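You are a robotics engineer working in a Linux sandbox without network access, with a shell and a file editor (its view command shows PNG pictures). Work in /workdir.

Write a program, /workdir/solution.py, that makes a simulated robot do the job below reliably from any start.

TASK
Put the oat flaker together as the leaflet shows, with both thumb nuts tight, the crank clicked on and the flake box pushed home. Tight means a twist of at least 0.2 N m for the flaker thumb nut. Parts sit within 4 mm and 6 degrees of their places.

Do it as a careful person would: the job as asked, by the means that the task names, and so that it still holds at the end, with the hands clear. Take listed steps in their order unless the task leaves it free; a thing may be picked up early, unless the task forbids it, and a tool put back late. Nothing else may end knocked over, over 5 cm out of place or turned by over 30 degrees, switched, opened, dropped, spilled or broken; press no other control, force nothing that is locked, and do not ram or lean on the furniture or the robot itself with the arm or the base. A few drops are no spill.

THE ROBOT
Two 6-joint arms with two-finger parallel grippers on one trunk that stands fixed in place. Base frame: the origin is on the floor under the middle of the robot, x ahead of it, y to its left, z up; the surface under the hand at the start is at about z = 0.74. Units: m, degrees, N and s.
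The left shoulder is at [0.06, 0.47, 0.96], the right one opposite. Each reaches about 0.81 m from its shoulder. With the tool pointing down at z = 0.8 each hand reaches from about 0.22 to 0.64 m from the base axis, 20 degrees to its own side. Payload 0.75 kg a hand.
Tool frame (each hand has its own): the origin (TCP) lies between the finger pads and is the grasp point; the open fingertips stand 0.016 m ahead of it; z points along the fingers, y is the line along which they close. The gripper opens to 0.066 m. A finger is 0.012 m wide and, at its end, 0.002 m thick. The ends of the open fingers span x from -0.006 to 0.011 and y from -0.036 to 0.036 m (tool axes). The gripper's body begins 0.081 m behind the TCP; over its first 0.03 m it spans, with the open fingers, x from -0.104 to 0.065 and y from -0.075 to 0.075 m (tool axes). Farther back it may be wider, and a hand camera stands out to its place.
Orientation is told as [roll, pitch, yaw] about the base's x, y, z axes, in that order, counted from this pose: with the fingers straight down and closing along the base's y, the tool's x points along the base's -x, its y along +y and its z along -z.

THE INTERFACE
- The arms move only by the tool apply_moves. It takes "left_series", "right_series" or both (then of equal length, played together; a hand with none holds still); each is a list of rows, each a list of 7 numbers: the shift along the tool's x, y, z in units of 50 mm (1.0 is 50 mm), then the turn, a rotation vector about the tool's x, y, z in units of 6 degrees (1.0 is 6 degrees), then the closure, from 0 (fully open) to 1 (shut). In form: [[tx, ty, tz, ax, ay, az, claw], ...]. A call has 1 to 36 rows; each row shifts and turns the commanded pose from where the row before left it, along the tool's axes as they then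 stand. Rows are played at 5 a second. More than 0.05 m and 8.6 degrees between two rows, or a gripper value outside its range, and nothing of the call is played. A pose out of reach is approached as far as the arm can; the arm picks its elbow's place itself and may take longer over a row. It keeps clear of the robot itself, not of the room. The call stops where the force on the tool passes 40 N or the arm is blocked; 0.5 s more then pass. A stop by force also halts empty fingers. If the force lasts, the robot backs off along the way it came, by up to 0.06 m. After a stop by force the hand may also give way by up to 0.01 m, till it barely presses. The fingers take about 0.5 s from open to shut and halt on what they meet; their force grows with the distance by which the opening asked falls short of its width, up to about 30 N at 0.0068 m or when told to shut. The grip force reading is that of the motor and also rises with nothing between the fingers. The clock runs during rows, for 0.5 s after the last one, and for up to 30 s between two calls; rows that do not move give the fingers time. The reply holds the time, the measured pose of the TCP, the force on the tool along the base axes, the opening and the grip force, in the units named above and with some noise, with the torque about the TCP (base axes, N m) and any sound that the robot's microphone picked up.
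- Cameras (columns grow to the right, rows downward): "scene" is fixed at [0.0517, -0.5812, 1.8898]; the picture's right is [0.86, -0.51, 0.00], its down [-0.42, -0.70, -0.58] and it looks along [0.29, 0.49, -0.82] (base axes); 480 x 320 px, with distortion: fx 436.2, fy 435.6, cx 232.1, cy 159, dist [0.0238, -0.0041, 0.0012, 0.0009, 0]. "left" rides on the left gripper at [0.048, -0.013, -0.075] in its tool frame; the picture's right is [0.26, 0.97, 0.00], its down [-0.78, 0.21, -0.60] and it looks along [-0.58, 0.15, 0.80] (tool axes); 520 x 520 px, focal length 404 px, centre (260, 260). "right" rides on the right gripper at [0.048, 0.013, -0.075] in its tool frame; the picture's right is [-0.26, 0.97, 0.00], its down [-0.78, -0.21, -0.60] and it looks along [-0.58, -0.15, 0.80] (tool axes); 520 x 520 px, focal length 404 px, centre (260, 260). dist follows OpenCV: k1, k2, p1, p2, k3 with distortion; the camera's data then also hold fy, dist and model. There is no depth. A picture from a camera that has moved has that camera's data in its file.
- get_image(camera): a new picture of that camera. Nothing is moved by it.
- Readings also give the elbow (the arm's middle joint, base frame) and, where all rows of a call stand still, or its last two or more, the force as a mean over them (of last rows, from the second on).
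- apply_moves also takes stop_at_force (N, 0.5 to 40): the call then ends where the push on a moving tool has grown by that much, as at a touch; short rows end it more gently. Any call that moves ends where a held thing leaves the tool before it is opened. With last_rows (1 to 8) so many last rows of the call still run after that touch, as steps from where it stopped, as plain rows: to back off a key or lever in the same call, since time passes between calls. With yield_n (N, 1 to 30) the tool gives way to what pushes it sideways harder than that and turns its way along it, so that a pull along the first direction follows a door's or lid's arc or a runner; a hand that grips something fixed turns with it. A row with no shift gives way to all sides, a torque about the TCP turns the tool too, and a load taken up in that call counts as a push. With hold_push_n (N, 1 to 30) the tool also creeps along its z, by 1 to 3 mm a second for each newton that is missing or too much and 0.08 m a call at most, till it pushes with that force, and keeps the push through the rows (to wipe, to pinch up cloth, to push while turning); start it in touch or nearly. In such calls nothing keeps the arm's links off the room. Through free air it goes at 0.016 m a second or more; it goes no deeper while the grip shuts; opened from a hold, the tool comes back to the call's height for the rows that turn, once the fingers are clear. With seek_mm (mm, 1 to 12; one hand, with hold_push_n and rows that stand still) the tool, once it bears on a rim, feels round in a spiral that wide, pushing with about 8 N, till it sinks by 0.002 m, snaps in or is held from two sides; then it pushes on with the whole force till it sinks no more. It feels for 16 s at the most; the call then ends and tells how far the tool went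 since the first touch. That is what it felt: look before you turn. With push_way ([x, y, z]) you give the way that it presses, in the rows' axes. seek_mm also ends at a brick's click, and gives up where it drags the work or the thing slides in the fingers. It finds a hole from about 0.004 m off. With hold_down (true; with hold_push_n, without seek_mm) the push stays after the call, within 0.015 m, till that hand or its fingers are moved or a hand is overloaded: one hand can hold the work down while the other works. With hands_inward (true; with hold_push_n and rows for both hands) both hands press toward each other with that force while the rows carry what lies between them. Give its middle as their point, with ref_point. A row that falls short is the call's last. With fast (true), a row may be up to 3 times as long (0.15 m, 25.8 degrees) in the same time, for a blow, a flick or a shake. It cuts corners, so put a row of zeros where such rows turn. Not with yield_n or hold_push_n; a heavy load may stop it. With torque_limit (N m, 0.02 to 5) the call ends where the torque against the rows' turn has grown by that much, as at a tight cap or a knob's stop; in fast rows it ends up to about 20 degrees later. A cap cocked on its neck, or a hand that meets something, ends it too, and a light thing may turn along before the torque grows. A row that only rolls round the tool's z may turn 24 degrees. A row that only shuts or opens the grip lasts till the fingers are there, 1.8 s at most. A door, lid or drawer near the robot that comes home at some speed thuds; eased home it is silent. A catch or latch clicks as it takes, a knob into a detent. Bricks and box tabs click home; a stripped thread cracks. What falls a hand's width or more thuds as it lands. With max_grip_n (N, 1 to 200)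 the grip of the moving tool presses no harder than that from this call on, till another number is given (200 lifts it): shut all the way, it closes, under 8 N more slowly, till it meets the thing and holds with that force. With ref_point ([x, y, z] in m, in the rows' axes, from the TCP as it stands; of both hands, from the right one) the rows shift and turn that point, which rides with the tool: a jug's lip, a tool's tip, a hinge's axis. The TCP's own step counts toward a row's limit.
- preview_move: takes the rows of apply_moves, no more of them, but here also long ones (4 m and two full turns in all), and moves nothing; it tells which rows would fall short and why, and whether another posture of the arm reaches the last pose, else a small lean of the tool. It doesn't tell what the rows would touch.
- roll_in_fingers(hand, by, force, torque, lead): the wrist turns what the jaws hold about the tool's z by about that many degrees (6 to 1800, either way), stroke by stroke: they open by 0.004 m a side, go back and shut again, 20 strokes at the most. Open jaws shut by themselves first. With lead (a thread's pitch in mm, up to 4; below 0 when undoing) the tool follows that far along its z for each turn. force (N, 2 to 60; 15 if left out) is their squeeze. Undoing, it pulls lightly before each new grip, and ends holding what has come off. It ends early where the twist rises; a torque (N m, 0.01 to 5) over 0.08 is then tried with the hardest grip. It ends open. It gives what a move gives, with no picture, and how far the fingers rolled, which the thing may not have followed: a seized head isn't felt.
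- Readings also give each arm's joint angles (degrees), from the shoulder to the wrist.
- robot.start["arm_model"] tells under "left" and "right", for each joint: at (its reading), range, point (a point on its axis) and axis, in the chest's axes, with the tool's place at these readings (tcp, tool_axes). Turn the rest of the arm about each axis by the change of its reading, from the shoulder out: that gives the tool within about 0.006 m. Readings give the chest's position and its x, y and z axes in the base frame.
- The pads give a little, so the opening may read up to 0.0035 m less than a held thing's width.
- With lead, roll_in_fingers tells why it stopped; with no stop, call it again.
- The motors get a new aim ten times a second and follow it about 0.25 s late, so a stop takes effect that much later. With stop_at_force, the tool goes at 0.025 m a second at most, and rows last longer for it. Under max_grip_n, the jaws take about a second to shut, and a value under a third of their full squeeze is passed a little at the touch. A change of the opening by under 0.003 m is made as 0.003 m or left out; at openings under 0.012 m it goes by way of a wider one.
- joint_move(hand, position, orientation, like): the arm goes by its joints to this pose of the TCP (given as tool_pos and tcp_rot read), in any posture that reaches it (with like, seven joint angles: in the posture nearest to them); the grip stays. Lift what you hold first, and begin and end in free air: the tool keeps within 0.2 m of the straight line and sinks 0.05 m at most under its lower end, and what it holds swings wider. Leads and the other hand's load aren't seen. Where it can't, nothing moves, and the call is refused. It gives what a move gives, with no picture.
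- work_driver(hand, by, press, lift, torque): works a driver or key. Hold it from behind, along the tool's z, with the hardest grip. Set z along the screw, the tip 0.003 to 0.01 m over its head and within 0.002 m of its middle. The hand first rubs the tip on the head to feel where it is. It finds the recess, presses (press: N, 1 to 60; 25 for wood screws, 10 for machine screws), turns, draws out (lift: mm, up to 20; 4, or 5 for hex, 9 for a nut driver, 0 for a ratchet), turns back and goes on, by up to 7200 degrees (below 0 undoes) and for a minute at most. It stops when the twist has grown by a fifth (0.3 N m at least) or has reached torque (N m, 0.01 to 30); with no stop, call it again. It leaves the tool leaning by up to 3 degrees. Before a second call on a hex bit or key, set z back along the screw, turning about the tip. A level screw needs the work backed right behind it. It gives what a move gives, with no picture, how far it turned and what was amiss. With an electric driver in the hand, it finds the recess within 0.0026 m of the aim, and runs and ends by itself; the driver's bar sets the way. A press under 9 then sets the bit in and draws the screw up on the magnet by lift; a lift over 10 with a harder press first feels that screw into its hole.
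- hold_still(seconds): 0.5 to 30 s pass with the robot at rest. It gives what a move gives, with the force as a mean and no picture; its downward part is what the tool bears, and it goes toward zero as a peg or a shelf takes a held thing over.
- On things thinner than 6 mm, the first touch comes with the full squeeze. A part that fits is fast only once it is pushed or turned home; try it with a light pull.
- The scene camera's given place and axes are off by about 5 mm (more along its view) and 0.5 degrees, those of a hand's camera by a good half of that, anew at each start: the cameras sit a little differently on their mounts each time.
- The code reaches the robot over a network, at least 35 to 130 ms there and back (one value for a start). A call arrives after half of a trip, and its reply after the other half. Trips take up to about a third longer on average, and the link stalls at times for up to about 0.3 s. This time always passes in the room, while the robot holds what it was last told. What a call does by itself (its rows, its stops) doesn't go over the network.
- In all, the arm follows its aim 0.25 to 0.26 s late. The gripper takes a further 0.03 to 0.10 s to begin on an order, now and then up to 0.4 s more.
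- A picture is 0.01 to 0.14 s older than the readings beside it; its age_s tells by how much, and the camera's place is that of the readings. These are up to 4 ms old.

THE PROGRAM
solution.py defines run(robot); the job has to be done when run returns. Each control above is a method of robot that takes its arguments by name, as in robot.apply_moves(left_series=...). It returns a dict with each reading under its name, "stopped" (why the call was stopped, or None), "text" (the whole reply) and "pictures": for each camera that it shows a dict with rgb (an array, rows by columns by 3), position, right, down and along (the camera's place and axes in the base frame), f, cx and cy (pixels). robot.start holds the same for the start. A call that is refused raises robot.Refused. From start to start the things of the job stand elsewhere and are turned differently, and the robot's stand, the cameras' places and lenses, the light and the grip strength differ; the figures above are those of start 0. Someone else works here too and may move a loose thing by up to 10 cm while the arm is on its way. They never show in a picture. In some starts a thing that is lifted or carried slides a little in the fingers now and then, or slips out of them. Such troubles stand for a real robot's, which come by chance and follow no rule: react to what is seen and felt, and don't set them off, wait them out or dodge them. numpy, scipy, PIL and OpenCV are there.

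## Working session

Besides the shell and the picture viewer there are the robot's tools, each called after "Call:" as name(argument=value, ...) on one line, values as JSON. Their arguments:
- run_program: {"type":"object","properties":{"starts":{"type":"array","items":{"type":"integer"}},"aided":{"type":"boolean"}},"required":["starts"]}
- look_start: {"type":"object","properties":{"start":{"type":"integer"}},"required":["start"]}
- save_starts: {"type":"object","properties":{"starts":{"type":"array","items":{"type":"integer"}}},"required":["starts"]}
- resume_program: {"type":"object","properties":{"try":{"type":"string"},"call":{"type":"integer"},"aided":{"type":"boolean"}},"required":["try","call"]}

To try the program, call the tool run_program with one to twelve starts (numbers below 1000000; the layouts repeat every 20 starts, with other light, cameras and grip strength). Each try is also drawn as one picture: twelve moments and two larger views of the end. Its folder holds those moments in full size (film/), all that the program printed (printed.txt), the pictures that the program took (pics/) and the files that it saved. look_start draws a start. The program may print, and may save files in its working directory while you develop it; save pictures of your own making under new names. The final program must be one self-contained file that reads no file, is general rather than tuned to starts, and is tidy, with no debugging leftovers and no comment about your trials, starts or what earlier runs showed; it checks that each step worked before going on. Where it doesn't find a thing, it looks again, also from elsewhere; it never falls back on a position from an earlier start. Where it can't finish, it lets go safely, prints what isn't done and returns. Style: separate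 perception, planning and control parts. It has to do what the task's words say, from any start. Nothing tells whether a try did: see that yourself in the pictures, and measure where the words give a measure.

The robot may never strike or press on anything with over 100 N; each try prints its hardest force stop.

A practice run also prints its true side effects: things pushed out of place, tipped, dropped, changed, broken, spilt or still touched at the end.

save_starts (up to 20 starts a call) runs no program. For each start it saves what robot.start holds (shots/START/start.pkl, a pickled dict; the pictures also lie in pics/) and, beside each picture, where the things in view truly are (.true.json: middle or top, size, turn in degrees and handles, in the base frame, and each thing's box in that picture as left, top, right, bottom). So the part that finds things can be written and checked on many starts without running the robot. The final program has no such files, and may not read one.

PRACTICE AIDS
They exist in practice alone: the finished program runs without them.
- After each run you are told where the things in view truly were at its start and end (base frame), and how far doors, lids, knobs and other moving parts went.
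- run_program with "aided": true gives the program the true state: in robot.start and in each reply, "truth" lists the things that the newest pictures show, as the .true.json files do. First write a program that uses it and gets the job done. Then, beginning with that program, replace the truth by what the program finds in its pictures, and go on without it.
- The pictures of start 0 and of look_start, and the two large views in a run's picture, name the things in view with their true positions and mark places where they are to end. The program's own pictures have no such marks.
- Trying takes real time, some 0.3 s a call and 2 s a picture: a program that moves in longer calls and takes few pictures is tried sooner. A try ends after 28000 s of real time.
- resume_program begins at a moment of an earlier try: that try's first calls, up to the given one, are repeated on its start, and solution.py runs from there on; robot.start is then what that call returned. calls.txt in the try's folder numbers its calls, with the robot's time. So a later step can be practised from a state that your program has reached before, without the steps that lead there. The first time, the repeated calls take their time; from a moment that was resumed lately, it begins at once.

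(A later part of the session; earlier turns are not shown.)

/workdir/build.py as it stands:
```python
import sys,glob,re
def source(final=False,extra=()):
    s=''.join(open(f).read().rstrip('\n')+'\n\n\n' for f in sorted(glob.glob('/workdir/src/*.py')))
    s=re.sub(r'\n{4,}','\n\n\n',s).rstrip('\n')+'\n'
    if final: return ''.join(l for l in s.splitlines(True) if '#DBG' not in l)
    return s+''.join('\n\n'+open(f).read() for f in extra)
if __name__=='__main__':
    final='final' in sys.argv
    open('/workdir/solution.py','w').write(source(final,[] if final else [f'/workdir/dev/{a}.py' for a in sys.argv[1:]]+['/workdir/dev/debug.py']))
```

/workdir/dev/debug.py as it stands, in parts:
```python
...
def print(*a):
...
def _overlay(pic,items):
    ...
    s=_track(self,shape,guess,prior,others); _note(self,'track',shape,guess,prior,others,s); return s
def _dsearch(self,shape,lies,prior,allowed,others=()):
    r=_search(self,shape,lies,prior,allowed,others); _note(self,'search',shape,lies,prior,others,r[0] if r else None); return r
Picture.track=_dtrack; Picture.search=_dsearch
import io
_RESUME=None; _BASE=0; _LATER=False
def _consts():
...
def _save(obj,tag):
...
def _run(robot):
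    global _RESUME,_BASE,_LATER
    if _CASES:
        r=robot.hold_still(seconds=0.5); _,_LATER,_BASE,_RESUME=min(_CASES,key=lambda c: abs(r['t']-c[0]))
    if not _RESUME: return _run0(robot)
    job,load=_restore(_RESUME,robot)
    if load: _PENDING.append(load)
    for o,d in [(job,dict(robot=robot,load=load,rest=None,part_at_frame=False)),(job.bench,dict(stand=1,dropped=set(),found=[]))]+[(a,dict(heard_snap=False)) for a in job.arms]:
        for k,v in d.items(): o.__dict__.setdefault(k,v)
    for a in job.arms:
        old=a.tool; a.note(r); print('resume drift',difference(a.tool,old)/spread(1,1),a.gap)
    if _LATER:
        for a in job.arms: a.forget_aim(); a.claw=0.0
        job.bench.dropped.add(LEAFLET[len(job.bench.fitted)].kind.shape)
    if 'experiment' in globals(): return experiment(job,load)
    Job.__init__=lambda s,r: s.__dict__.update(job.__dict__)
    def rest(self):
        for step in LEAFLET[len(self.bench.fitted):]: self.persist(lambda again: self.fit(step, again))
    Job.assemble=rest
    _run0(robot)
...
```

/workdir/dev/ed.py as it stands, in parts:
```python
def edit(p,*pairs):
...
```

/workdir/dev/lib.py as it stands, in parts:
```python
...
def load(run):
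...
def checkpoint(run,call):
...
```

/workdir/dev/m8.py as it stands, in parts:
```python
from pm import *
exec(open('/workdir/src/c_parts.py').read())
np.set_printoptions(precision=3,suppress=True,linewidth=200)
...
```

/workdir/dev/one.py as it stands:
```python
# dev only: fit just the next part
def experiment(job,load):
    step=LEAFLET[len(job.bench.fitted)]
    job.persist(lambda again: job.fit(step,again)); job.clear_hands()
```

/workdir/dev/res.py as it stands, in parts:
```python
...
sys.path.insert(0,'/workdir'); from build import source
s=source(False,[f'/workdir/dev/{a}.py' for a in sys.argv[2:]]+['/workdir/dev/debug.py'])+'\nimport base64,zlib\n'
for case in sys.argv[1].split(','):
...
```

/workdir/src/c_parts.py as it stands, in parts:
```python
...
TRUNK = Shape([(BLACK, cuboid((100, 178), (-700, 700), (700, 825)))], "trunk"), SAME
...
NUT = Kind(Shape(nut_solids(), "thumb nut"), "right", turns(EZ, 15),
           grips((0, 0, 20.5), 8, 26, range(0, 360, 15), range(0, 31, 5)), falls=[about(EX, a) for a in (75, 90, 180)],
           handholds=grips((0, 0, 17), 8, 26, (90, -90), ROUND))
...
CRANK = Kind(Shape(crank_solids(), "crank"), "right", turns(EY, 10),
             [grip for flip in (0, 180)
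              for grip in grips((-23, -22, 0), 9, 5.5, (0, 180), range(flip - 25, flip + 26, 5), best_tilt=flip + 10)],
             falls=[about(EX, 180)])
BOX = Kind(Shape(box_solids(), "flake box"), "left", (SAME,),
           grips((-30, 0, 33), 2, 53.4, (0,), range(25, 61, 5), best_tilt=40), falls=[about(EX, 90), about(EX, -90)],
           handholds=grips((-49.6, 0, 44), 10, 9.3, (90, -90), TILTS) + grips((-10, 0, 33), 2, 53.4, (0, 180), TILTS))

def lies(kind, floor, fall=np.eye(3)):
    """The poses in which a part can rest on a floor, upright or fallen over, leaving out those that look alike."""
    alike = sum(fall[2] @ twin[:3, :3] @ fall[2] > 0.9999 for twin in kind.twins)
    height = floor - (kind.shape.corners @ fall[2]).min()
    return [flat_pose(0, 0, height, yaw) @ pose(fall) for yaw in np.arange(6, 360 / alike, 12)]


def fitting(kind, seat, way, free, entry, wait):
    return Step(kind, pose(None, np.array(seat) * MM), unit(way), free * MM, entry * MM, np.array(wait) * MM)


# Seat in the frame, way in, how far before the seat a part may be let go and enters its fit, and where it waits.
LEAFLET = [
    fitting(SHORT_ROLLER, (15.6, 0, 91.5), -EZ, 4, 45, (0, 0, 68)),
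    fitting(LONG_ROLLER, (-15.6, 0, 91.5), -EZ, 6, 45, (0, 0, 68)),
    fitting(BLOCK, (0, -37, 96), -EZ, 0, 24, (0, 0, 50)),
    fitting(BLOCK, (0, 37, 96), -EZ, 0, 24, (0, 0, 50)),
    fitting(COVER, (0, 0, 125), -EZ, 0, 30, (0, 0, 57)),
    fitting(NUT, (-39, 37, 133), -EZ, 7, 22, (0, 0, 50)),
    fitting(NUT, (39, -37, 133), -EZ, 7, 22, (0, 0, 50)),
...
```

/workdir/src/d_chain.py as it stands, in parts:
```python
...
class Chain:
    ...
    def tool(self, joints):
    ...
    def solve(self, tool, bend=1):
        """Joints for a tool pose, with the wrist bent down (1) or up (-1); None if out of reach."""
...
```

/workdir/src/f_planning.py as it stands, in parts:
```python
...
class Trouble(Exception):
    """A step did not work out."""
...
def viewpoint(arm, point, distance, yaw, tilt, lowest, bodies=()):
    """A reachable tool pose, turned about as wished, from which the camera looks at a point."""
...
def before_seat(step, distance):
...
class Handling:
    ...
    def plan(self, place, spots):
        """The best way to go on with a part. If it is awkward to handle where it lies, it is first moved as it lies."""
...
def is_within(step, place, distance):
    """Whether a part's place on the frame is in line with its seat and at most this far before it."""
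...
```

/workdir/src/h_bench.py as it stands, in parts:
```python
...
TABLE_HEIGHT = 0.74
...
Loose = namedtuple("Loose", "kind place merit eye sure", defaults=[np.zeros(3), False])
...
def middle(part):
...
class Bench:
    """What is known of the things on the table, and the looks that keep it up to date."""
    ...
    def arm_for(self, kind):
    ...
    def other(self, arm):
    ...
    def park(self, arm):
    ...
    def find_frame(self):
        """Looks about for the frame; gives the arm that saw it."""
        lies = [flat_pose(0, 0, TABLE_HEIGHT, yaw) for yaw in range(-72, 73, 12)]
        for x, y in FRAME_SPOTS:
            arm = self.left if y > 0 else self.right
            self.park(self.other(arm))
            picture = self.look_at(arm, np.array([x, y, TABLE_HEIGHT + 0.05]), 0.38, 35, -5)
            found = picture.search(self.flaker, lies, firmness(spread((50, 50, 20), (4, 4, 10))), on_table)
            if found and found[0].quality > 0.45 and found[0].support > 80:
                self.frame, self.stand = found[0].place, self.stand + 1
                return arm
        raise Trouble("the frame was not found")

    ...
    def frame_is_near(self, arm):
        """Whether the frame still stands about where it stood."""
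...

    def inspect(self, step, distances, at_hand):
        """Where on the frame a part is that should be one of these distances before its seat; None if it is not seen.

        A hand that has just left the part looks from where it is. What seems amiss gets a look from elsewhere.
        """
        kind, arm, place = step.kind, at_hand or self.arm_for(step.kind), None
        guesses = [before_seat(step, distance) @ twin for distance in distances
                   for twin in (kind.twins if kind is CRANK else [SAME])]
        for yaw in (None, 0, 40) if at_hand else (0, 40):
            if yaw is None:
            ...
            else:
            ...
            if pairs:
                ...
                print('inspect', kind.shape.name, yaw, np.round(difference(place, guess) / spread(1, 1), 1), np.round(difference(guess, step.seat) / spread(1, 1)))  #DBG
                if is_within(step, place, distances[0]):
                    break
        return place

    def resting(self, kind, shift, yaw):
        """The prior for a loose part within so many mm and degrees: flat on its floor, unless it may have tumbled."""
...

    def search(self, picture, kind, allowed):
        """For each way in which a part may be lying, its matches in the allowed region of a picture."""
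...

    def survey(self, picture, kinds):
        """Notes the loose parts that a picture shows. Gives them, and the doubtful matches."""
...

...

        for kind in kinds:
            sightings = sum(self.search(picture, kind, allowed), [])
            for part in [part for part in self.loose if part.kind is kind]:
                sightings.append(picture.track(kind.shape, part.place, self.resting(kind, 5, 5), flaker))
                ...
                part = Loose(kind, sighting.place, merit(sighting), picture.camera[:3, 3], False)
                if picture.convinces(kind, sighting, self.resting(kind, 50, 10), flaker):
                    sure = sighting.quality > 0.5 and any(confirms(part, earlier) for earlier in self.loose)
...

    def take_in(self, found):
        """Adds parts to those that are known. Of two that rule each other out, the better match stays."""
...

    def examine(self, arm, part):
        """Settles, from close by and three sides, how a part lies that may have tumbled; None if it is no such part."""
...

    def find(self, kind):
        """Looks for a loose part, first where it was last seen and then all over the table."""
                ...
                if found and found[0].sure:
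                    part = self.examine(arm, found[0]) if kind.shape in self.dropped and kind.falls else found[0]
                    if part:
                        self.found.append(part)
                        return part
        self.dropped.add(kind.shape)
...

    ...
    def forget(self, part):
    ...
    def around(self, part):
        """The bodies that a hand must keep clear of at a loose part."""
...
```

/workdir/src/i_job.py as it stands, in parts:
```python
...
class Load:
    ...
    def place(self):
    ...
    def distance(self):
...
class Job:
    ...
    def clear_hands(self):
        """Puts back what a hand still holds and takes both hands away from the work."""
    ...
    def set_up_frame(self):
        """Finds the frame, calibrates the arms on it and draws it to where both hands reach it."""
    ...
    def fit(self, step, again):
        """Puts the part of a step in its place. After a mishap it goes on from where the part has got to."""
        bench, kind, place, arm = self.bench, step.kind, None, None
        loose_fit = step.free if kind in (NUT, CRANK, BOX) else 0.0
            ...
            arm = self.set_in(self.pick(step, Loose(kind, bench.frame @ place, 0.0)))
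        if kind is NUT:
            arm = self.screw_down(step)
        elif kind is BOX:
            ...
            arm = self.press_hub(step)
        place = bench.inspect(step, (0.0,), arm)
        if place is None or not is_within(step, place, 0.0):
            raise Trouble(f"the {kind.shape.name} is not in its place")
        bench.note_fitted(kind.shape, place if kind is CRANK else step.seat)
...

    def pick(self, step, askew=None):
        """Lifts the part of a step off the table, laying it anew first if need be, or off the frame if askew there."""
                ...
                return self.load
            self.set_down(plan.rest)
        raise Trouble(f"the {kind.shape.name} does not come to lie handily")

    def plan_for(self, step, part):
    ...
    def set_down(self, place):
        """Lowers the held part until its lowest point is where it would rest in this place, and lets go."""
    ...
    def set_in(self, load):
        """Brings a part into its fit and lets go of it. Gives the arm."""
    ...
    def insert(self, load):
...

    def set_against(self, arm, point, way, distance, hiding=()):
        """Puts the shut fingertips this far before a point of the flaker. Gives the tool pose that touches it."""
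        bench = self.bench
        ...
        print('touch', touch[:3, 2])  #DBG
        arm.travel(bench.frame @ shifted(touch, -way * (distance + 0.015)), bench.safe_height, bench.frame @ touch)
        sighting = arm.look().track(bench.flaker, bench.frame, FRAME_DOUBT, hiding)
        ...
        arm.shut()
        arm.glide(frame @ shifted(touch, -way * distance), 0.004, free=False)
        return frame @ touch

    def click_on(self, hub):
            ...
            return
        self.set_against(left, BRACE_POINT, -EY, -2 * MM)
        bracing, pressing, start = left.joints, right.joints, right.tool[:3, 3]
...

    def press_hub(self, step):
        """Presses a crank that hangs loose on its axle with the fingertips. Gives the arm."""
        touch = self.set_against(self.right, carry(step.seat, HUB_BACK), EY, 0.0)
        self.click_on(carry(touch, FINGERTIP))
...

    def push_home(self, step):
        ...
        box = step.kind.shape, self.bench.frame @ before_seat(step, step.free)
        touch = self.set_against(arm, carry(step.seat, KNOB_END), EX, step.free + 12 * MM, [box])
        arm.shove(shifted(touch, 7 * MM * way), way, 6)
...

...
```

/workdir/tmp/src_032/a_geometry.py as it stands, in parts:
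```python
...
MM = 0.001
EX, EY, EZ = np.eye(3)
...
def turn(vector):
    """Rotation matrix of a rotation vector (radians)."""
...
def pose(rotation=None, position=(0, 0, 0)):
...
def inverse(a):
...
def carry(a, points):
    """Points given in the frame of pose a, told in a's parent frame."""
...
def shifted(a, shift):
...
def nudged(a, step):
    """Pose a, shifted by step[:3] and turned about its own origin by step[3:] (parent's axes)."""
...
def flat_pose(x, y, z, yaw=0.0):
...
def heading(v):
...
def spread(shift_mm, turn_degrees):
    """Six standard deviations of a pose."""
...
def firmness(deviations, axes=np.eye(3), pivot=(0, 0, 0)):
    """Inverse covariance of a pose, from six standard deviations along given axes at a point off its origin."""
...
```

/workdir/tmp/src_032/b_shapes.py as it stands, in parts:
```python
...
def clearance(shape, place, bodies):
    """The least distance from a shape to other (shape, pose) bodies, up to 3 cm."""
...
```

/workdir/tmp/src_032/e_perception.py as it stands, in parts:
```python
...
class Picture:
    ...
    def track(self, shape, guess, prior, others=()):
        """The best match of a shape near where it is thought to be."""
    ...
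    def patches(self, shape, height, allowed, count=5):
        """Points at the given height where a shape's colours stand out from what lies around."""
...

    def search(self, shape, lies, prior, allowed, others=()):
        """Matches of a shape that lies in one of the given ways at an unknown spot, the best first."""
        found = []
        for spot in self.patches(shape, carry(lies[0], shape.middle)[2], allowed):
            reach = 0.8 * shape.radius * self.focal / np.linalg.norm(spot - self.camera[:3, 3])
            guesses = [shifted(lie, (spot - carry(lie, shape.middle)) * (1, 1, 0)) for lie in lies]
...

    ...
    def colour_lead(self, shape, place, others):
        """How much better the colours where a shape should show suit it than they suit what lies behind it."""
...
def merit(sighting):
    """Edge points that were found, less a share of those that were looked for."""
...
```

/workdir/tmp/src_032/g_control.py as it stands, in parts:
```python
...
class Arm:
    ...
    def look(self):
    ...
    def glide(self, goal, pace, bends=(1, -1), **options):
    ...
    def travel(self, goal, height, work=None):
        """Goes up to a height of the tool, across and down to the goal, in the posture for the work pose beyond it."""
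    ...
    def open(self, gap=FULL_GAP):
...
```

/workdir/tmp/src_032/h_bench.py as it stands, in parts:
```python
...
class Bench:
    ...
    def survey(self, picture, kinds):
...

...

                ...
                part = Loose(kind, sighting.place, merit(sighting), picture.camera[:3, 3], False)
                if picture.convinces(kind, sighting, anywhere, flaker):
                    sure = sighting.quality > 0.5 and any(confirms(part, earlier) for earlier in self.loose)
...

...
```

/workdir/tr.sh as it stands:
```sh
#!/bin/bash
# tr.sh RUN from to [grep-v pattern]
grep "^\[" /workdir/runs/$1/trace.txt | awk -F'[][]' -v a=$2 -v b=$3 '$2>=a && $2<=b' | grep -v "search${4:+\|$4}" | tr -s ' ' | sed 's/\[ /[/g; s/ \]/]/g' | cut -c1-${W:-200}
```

View /workdir/tmp/a.jpg

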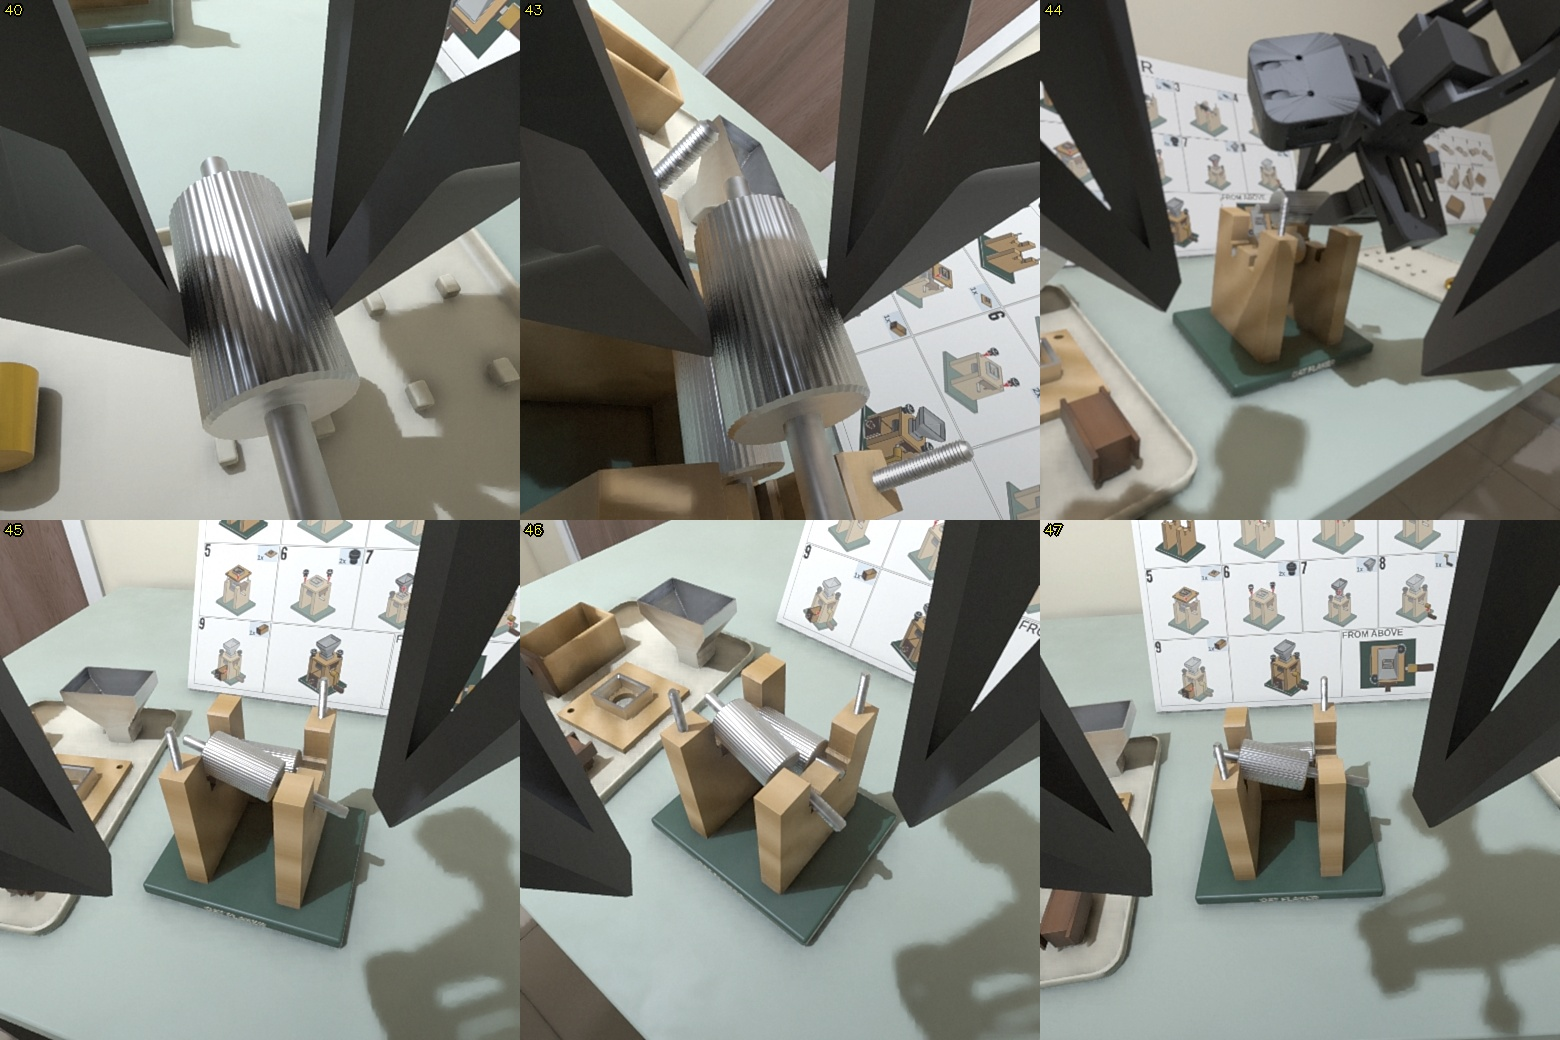

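```bash
cd /workdir; cat > /tmp/e5.py <<'EOF'
import sys; sys.path.insert(0,'/workdir')
from dev.ed import edit
edit('e_perception.py',
'''    def search(self, shape, lies, prior, allowed, others=()):
        """Matches of a shape that lies in one of the given ways at an unknown spot, the best first."""
        found = []
        for spot in self.patches(shape, carry(lies[0], shape.middle)[2], allowed):
''','''    def search(self, shape, spots, lies, prior, others=()):
        """Matches of a shape that lies in one of the given ways near one of some spots, the best first."""
        found = []
        for spot in spots:
''')
edit('c_parts.py',
('def lies(kind','def fitting'),
'''def lies(kind, floor, fall=np.eye(3)):
    """The poses in which a part can rest on a floor, upright or fallen over, leaving out those that look alike."""
    alike = sum(fall[2] @ twin[:3, :3] @ fall[2] > 0.9999 for twin in kind.twins)
    height = floor - (kind.shape.corners @ fall[2]).min()
    return [flat_pose(0, 0, height, yaw) @ pose(fall) for yaw in np.arange(6, 360 / alike, 12)]


def tumbles(kind, floor):
    """The poses of a part on a floor, for each side on which it may have landed."""
    return [lies(kind, floor, fall) for fall in (np.eye(3), *kind.falls)]


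def skews(place, rise):
    """Poses of a part that is caught at a slant, so far above a place."""
    angles = np.radians((-20, -10, 0, 10, 20))
    return [nudged(place, np.r_[0, 0, rise, slants]) for slants in itertools.product(angles, repeat=3)]


''')
edit('h_bench.py',
'''        lies = [flat_pose(0, 0, TABLE_HEIGHT, yaw) for yaw in range(-72, 73, 12)]
''','''        stances = [flat_pose(0, 0, TABLE_HEIGHT, yaw) for yaw in range(-72, 73, 12)]
''',
'''            found = picture.search(self.flaker, lies, firmness(spread((50, 50, 20), (4, 4, 10))), on_table)
''','''            spots = picture.patches(self.flaker, TABLE_HEIGHT + self.flaker.middle[2], on_table)
            found = picture.search(self.flaker, spots, stances, firmness(spread((50, 50, 20), (4, 4, 10))))
''',
('    def search(self, picture, kind, allowed):','    def survey('),'',
'''            sightings = sum(self.search(picture, kind, allowed), [])
''','''            ways = tumbles(kind, self.floor) if kind.shape in self.dropped else [lies(kind, self.floor)]
            spots = picture.patches(kind.shape, carry(ways[0][0], kind.shape.middle)[2], allowed)
            anywhere = self.resting(kind, 50, 10)
            sightings = [match for way in ways for match in picture.search(kind.shape, spots, way, anywhere, flaker)]
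''',
'sighting, self.resting(kind, 50, 10), flaker):','sighting, anywhere, flaker):',
('    def examine(self, arm, part):','    def find(self'),
'''    def look_around(self, arm, spot):
        """Close pictures of a spot from three sides."""
        pictures, bodies = [], [*self.around(None), TRUNK]
        self.park(self.other(arm))
        for yaw in heading(spot - arm.chain.shoulder) + np.array([-50, 0, 50]):
            arm.travel(viewpoint(arm, spot, 0.21, yaw, 5, TABLE_HEIGHT + 0.09, bodies), self.safe_height)
            pictures.append(arm.look())
        return pictures

    def examine(self, pictures, kind, spots, ways):
        """The part that suits all the pictures best, lying in one of some ways near some spots; None if none does."""
        shape, flaker = kind.shape, [(self.flaker, self.frame)]
        guesses = [match.place for picture, way in itertools.product(pictures, ways)
                   for match in picture.search(shape, spots, way, self.resting(kind, 50, 10), flaker)[:len(spots)]]
        trials = [[picture.track(shape, guess, firmness(spread(2, 1)), flaker) for picture in pictures]
                  for guess in guesses if self.has_room(shape, guess)]
        trials = [sightings for sightings in trials if np.median([each.quality for each in sightings]) > 0.37]
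        if not trials:
            return None
        sightings = max(trials, key=lambda each: sum(map(merit, each)))
        best, picture = max(zip(sightings, pictures), key=lambda pair: merit(pair[0]))
        print('examined', shape.name, len(guesses), len(trials), [f'{s.quality:.2f} {s.support:.0f}' for s in sightings], best.place[:3, 3] * 1000, best.place[2, :3], round(picture.colour_lead(shape, best.place, flaker), 2))  #DBG
        if best.support < 20 or picture.colour_lead(shape, best.place, flaker) < -0.05:
            return None
        return Loose(kind, best.place, merit(best), picture.camera[:3, 3], True)

    def has_room(self, shape, place):
        """Whether a shape could be in a place without reaching into the flaker."""
        inside = self.flaker.distance(carry(inverse(self.frame) @ place, [shape.middle])) < 0
        return not inside and clearance(shape, place, [(self.flaker, self.frame)]) > -5 * MM

    def find_on_frame(self, step):
        """Looks for the part of a step on the frame, where it may have been caught askew or have fallen over."""
        kind, seat = step.kind, self.frame @ step.seat
        self.dropped.add(kind.shape)
        spot = carry(seat, kind.shape.middle) + 0.01 * EZ
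        pictures = self.look_around(self.arm_for(kind), spot)
        spots = pictures[1].patches(kind.shape, spot[2], lambda points: np.linalg.norm(points - spot, axis=-1) < 0.11, 3)
        ways = [skews(seat, rise * MM) for rise in (4, 16, 28)] + tumbles(kind, seat[2, 3] + 5 * MM)
        return self.examine(pictures, kind, [spot, *spots], ways)

''',
'''                    part = self.examine(arm, found[0]) if kind.shape in self.dropped and kind.falls else found[0]
                    if part:
                        self.found.append(part)
''','''                    part = found[0]
                    if kind.shape in self.dropped and kind.falls:
                        pictures = self.look_around(arm, middle(part))
                        self.forget(part)
                        part = self.examine(pictures, kind, [middle(part)], tumbles(kind, self.floor))
                    if part:
                        self.take_in([part])
                        self.found.append(part)
''')
edit('i_job.py',
('''        bench, kind, place, arm = self.bench, step.kind, None, None''','''        if kind is NUT:
            arm = self.screw'''),
'''        bench, kind, arm = self.bench, step.kind, None
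        if again and not bench.frame_is_near(bench.arm_for(kind)):
            self.set_up_frame()
        if not self.part_at_frame:
            arm = self.set_in(self.pick(step, None))
        elif not bench.sits(step, step.free if kind in (NUT, CRANK, BOX) else 0.0, None):
            arm = self.set_in(self.pick(step, bench.find_on_frame(step)))
''',
'''        place = bench.inspect(step, (0.0,), arm)
        if place is None or not is_within(step, place, 0.0):
''','''        place = bench.inspect(step, 0.0, arm)
        if place is None:
''',
'''elif not bench.sits(step, step.free if kind in (NUT, CRANK, BOX) else 0.0, None):''','''elif bench.inspect(step, step.free if kind in (NUT, CRANK, BOX) else 0.0, None) is None:''',
'def pick(self, step, askew=None):','def pick(self, step, askew):',
'''            self.set_down(plan.rest)
''','''            self.set_down(plan.rest)
            askew = None
''')
edit('h_bench.py',
'''    def inspect(self, step, distances, at_hand):
        """Where on the frame a part is that should be one of these distances before its seat; None if it is not seen.
''','''    def inspect(self, step, distance, at_hand):
        """A part's place on the frame, if it is in line with its seat and at most this far before it; else None.
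''',
'''        kind, arm, place = step.kind, at_hand or self.arm_for(step.kind), None
        guesses = [before_seat(step, distance) @ twin for distance in distances
''','''        kind, arm = step.kind, at_hand or self.arm_for(step.kind)
        guesses = [before_seat(step, each) @ twin for each in np.unique([0.0, distance])
''',
'''                if is_within(step, place, distances[0]):
                    break
        return place
''','''                if is_within(step, place, distance):
                    return place
        return None
''')
edit('dev/debug.py','''def _dsearch(self,shape,lies,prior,allowed,others=()):
    r=_search(self,shape,lies,prior,allowed,others)''','''def _dsearch(self,shape,spots,lies,prior,others=()):
    r=_search(self,shape,spots,lies,prior,others)''',
'import io\n','''_examine=Bench.examine
def _dexamine(self,pictures,kind,*a):
    ns=[p.__dict__.pop('n') for p in pictures]; r=_examine(self,pictures,kind,*a)
    for p,n in zip(pictures,ns):
        p.n=n; os.makedirs('ov',exist_ok=True); cv2.imwrite(f'ov/{n}.jpg',_overlay(p,[(kind.shape,r.place,[(self.flaker,self.frame)])] if r else []))
    print('  examine pics',ns,bool(r)); return r
Bench.examine=_dexamine
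import io
''','''        job.bench.dropped.add(LEAFLET[len(job.bench.fitted)].kind.shape)
''','''        job.bench.dropped.add(LEAFLET[len(job.bench.fitted)].kind.shape)
        if load: _PENDING.clear(); job.load=None; job.part_at_frame=True
''')
EOF
python /tmp/e5.py && sed -n '/    def fit(self, step/,/def plan_for/p' src/i_job.py && python dev/res.py 037_start48:140:164 one
```

```text
    def fit(self, step, again):
        """Puts the part of a step in its place. After a mishap it goes on from where the part has got to."""
        bench, kind, arm = self.bench, step.kind, None
        if again and not bench.frame_is_near(bench.arm_for(kind)):
            self.set_up_frame()
        if not self.part_at_frame:
            arm = self.set_in(self.pick(step, None))
        elif bench.inspect(step, step.free if kind in (NUT, CRANK, BOX) else 0.0, None) is None:
            arm = self.set_in(self.pick(step, bench.find_on_frame(step)))
        if kind is NUT:
            arm = self.screw_down(step)
        elif kind is BOX:
            arm = self.push_home(step)
        elif kind is CRANK and not self.clicked:
            arm = self.press_hub(step)
        place = bench.inspect(step, 0.0, arm)
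        if place is None:
            raise Trouble(f"the {kind.shape.name} is not in its place")
        bench.note_fitted(kind.shape, place if kind is CRANK else step.seat)
        self.part_at_frame = False

    def pick(self, step, askew):
        """Lifts the part of a step off the table, laying it anew first if need be, or off the frame if askew there."""
        bench, kind = self.bench, step.kind
        for _ in range(4):
            part = askew or bench.find(kind)
            self.rest = self.rest if askew else part.place
            plan = self.plan_for(step, part)
            self.grasp(step, part, plan, -bench.frame[:3, :3] @ step.way if askew else EZ)
            if plan.rest is None:
                return self.load
            self.set_down(plan.rest)
            askew = None
        raise Trouble(f"the {kind.shape.name} does not come to lie handily")

    def plan_for(self, step, part):
037_start48:140:164 248.0
148902
```

```bash
cd /workdir && cat > /tmp/e6.py <<'EOF'
import sys; sys.path.insert(0,'/workdir')
from dev.ed import edit
edit('i_job.py',
('''        if not self.part_at_frame:
''','''        if kind is NUT:
            arm = self.screw'''),
'''        slack = step.entry if kind is CRANK else step.free if kind in (NUT, BOX) else 0.0
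        if not self.part_at_frame or bench.inspect(step, slack, None) is None:
            caught = bench.find_on_frame(step) if self.part_at_frame else None
            if not (caught and is_within(step, inverse(bench.frame) @ caught.place, slack)):
                arm = self.set_in(self.pick(step, caught))
''',
'''    def set_against(self, arm, point, way, distance, hiding=()):
        """Puts the shut fingertips this far before a point of the flaker. Gives the tool pose that touches it."""''',
'''    def set_against(self, arm, point, way, far, near, hiding=()):
        """Brings the shut fingertips from far to near before a point of the flaker. Gives the pose that touches it."""''',
'-way * (distance + 0.015))','-way * far)',
'frame @ shifted(touch, -way * distance), 0.004','frame @ shifted(touch, -way * near), 0.004',
'BRACE_POINT, -EY, -2 * MM)','BRACE_POINT, -EY, 13 * MM, -2 * MM)',
'HUB_BACK), EY, 0.0)','HUB_BACK), EY, step.entry + 12 * MM, 0.0)',
'EX, step.free + 12 * MM, [box])','EX, step.free + 27 * MM, step.free + 12 * MM, [box])')
edit('h_bench.py','np.unique([0.0, distance])','np.unique(np.linspace(0, distance, 3))')
EOF
python /tmp/e6.py && python dev/res.py 037_start48:140:164 one
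```

```text
037_start48:140:164 248.0
149094
```

Call:
resume_program(try="037_start48", call=164)

```text
start 48: the program ran to its end; ended at 355 s after 65 calls; force stops 0; side effects: none; picture: runs/038_start48/film.png
truly, at the start (base frame, m): short-axle roller middle [0.597, -0.289, 0.759], turned -132.0 degrees; long-axle roller middle [0.534, -0.311, 0.759], turned 163.0 degrees; bearing block middle [0.371, 0.224, 0.758], turned -84.0 degrees; bearing block middle [0.364, 0.288, 0.758], turned -84.0 degrees; flaker cover middle [0.463, 0.256, 0.755], turned -84.0 degrees; hopper middle [0.569, 0.256, 0.78], turned 6.0 degrees; flake box middle [0.465, 0.355, 0.77], turned -84.0 degrees; flaker thumb nut middle [0.442, -0.395, 0.757], turned -84.0 degrees; flaker thumb nut middle [0.387, -0.4, 0.757], turned -84.0 degrees; crank middle [0.427, -0.323, 0.755], turned -174.0 degrees; oat flaker frame middle [0.525, -0.02, 0.817], turned -90.0 degrees; flaker fittings tray middle [0.491, -0.33, 0.745], turned -84.0 degrees; flaker parts tray middle [0.464, 0.295, 0.745], turned -84.0 degrees
truly, at the end (base frame, m): short-axle roller middle [0.462, 0.046, 0.832], turned -1.0 degrees; long-axle roller middle [0.431, 0.032, 0.832], turned -1.0 degrees; bearing block middle [0.371, 0.224, 0.758], turned -84.0 degrees; bearing block middle [0.364, 0.288, 0.758], turned -84.0 degrees; flaker cover middle [0.463, 0.256, 0.755], turned -84.0 degrees; hopper middle [0.569, 0.256, 0.78], turned 6.0 degrees; flake box middle [0.465, 0.355, 0.77], turned -84.0 degrees; flaker thumb nut middle [0.441, -0.395, 0.757], turned -84.0 degrees; flaker thumb nut middle [0.386, -0.401, 0.757], turned -84.0 degrees; crank middle [0.426, -0.324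, 0.755], turned -174.0 degrees; flaker fittings tray middle [0.491, -0.33, 0.745], turned -85.0 degrees; flaker parts tray middle [0.464, 0.295, 0.745], turned -84.0 degrees; brown gift box lid flap middle [0.465, -0.639, 0.741], turned to 0.0 degrees (shut 90.0, open 0.0); brown gift box left lid wing middle [0.365, -0.732, 0.741], turned to 0.0 degrees (shut 90.0, open 0.0); brown gift box lid middle [0.465, -0.735, 0.741], turned to 0.0 degrees (shut 90.0, open 0.0)
truly, parts that move: brown gift box lid flap turns from 90 (shut) to 0 (open) degrees: 0 at the start, 0 to 0 on the way, 0 at the end; brown gift box left lid wing turns from 90 (shut) to 0 (open) degrees: 0 at the start, 0 to 0 on the way, 0 at the end; brown gift box lid turns from 90 (shut) to 0 (open) degrees: 0 at the start, 0 to 0 on the way, 0 at the end; brown gift box right lid wing turns from 90 (shut) to 0 (open) degrees: 0 at the start, 0 to 0 on the way, 0 at the end
real 89s cpu 17s pics 16
```

```bash
cd /workdir; grep -E "examine|direct|plan |held|gauged|inspect" runs/038_start48/trace.txt | tr -s ' ' | cut -c1-170; echo; W=170 ./tr.sh 037_start58 778 812 "cam\|search" | head -30; for s in 42 43 50 51 52 53 55 56 57 58 59; do echo -n "$s: "; grep -E "  held \[" runs/037_start$s/trace.txt | tr -d '[]' | awk '{m=sqrt($3*$3+$5*$5); a=$7<0?-$7:$7; if(m>4||a>5) printf "[%s] %.0f,%.0f,%.0fdeg ",$1,$3,$5,$7}'; echo; done
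```

```text
[181] examined long roller 48 26 ['0.58 52', '0.56 55', '0.55 63'] [441.58 46.48 851.86] [-0.36 0.24 0.9 ] 0.55
[181] examine pics [2, 3, 4] True
[181] direct right 144 righting 144
[181] plan long roller cost 144 width 30 gap 52 pick z [ 0.2 0.46 -0.87] x-95 m11 put z [ 0.69 0.25 -0.68] x-80 m19 
[196] held [ 0.25 0.16 -0.76 0.31 0.01 0.56] gap 0.0295
[203] held [ 0.23 0.18 -0.68 0.45 -0.06 0.66] gap 0.0295
[204] gauged [-0.7 -0.6 61.2 -0.1 0.5 -0.2] [ 0.1 1.1 -0.7]
[206] held [ 0.21 0.16 -0.6 0.55 -0.05 0.6 ] gap 0.0295
[207] gauged [-1.1 -0.6 49. -0.4 0.6 0.1] [ 0.4 1.3 -1.7]
[217] held [ 1.13 0.77 -2.1 0.61 1.3 1.56] gap 0.0295
[218] gauged [-1.2 -0. 2.2 -0.2 0.4 -1.6] [-1.4 -3. -1.2]
[223] inspect long roller None [-1.4 -0.6 0.9 -0.8 -0. -0.2] [0. 0. 0. 0. 0. 0.]

[781] at grip [-0.59 -0.29 0.14 0.28 0.16 0.08]
[784] pic170 track flake box q0.48 s178 at [513.6 390.6 789.7] 8.0 [-0.2 0.1 -0. 0.1 -0.1 0.4]
[784] held [0.45 0.12 -0.46 -0.07 -0.1 -0.33] gap 0.053
[784] CHECKPOINT holding
[787] >> apply_moves left hand out of reach, approached as far as the arm can: row 4 (row 4: the arm can't take that pose from this posture; short by 0.016 m and 2.0 degr
[787] Mishap: the left arm was held up on its way.
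[803] pic171 track flaker q0.54 s465 at [436.2 27.1 738.9] -0.2 [0.9 -3.1 -0.3 -0.5 -0.3 0.2]
[805] pic172 track flake box q0.66 s117 at [520.4 386.9 744.5] 7.6 [2.3 -0.1 0.1 0.1 -0.2 0.4]
[805] loose [('flake box', [520, 387, 745])]
[805] direct left 34 righting 34
[805] plan flake box cost 34 width 53 gap 66 pick z [0.65 0.09 -0.76] x-173 m11 put z [0.64 -0. -0.77] x180 m26 
[809] pic173 track flake box q0.70 s178 at [521. 387.4 742.8] 7.7 [0.6 0.4 -1.7 0.1 0.1 0.1]
[811] pic174 track flake box q0.60 s184 at [520.2 387.4 742.8] 7.7 [-0.8 0. 0. -0.1 0.2 0.]
42: [151] -0,4,-1deg [283] -0,4,-1deg [286] -1,4,-1deg [295] -1,4,-1deg 
43: [471] 2,-2,6deg [472] 2,-2,6deg [687] 1,0,-6deg [699] 1,1,-5deg 
50: [303] 1,5,-1deg [306] 1,5,-1deg [312] 1,4,-1deg 
51: [343] 2,-3,9deg [345] 2,-3,10deg [635] 1,-4,0deg [683] 1,-2,-5deg [686] 1,-1,-5deg [700] 1,-1,-5deg [781] -4,-2,-4deg [784] -4,-2,-4deg [801] -4,-2,-5deg 
52: [102] 1,2,-5deg [105] 1,2,-5deg [116] 1,2,-5deg [198] -0,6,0deg [201] -0,6,0deg [211] 0,5,1deg 
53: [302] 1,5,0deg [308] 2,9,1deg [311] 2,9,0deg [321] 2,9,0deg [506] 2,-0,5deg 
55: [716] 5,-1,1deg [722] 5,-1,1deg [725] 5,-1,1deg [738] 5,-1,1deg 
56: 
57: [112] 4,3,0deg [118] 4,3,0deg [121] 4,3,0deg [132] 4,3,0deg 
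58: [384] 2,-2,6deg [385] 2,-2,6deg 
59: [467] 3,-0,5deg 
```

```bash
cd /workdir/dev && cat > t23.py <<'EOF'
from lib import *
L=load('037_start58'); job=checkpoint('037_start58',784); arm=job.left
for i in (786,787,788):
    n,kw,r=L['calls'][i-1]; print(i,n,[k for k in kw],len(kw.get('left_series',[])),r['left_joint angles'],r['left_tool_pos'])
print([l for l in L['calls'][786][2]['text'].split('\n') if 'reach' in l])
C=arm.read.tool(arm.aim); print(np.degrees(arm.aim),np.degrees(arm.chain.offsets))
for row in L['calls'][786][1]['left_series']:
    C=C@pose(turn(np.radians(row[3:6])*6),np.array(row[:3])*.05); print(C[:3,3],np.degrees(arm.read.solve(C,1)).round(1),np.degrees(arm.read.solve(C,-1))[3:].round(1))
EOF
python t23.py
```

```text
786 apply_moves ['right_series'] 0 [18.5, 16.6, 0.0, 129.3, 82.3, -17.1, -63.3] [0.481, 0.3909, 0.8284]
787 apply_moves ['left_series'] 15 [10.9, 5.7, 0.0, 132.1, 64.9, -0.6, -47.6] [0.4782, 0.3913, 0.8834]
788 joint_move ['hand', 'position', 'orientation', 'like'] 0 [10.9, 5.6, 0.0, 132.1, 64.5, -0.6, -47.4] [0.4782, 0.3918, 0.8834]
["left hand out of reach, approached as far as the arm can: row 4 (row 4: the arm can't take that pose from this posture; short by 0.016 m and 2.0 degrees)"]
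[-18.25 -63.22 117.99 -79.26 -17.2   60.27] [-0.3   0.58 -0.37  0.02 -0.05 -1.89]
[0.48 0.39 0.86] [ -14.2  -69.   120.6  114.3    9.  -132.3] [-65.7  -9.   47.7]
[0.48 0.39 0.88] [ -12.4  -71.4  120.6  122.1    4.9 -139.7] [-57.9  -4.9  40.3]
[0.48 0.39 0.89] [ -10.7  -73.9  120.7  129.9    0.9 -147.1] [-50.1  -0.9  32.9]
[0.48 0.39 0.91] [ -9.5 -76.  119.3 -42.3   3.2  25.5] [ 137.7   -3.2 -154.5]
[0.49 0.39 0.92] [ -8.4 -78.  117.9 -34.5   7.2  18.1] [ 145.5   -7.2 -161.9]
[0.49 0.39 0.94] [ -8.2 -79.7 116.2 -26.6  11.2  10.8] [ 153.4  -11.2 -169.2]
[0.48 0.39 0.95] [ -8.  -81.4 114.5 -18.8  15.3   3.4] [ 161.2  -15.3 -176.6]
[0.48 0.39 0.97] [ -8.9 -82.7 112.3 -11.   19.3  -4. ] [169.  -19.3 176. ]
[0.48 0.39 0.98] [ -9.8 -84.  110.2  -3.2  23.4 -11.4] [176.8 -23.4 168.6]
[0.48 0.39 0.99] [-11.6 -84.9 108.    4.6  27.4 -18.8] [-175.4  -27.4  161.2]
[0.48 0.39 1.01] [-13.4 -85.8 105.8  12.4  31.5 -26.2] [-167.6  -31.5  153.8]
[0.48 0.39 1.03] [-16.2 -86.5 103.5  21.8  36.3 -35. ] [-158.2  -36.3  145. ]
[0.48 0.39 1.03] [-17.8 -86.7 102.5  26.5  38.8 -39.5] [-153.5  -38.8  140.5]
[0.48 0.39 1.04] [-18.3 -86.8 102.2  28.   39.6 -40.9] [-152.   -39.6  139.1]
[0.48 0.39 1.04] [-18.3 -86.8 102.2  28.   39.6 -40.9] [-152.   -39.6  139.1]
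```

```bash
cd /workdir && cat > dev/ex21.py <<'EOF'
# dev only: lets parts fall at the frame, to exercise the recovery code
_line_up=Job.line_up; _DONE=set(); _RNG=[]
def _dline(self,load):
    _line_up(self,load)
    if not _RNG: _RNG.append(np.random.default_rng(int(abs(sum(self.robot.start['left_joint angles']))*10+abs(self.robot.start['left_ft_force'][0])*1000)))
    i=len(self.bench.fitted); rng=_RNG[0]
    if i in _DONE: return
    _DONE.add(i)
    if rng.random()>[.35,.35,.35,.35,.5,.3,.3,.6,.5,.6][i]: return
    arm=load.arm; d=rng.uniform(-6,6,3)*(1,1,0)
    arm.glide(shifted(arm.tool,d*MM),.004,free=False)
    print('Mishap (test drop)',load.shape.name,np.round(d))
    arm.open(arm.gap+.006)
    try: raise Trouble('test drop')
    finally: self.clear_hands(); _save((self,None),'dropped')
Job.line_up=_dline
EOF
python - <<'EOF'
from dev.ed import edit
edit('dev/one.py','job.fit(step,again))','job.fit(step,again or job.part_at_frame))')
EOF
python build.py ex21
```

```text
(no output)
```

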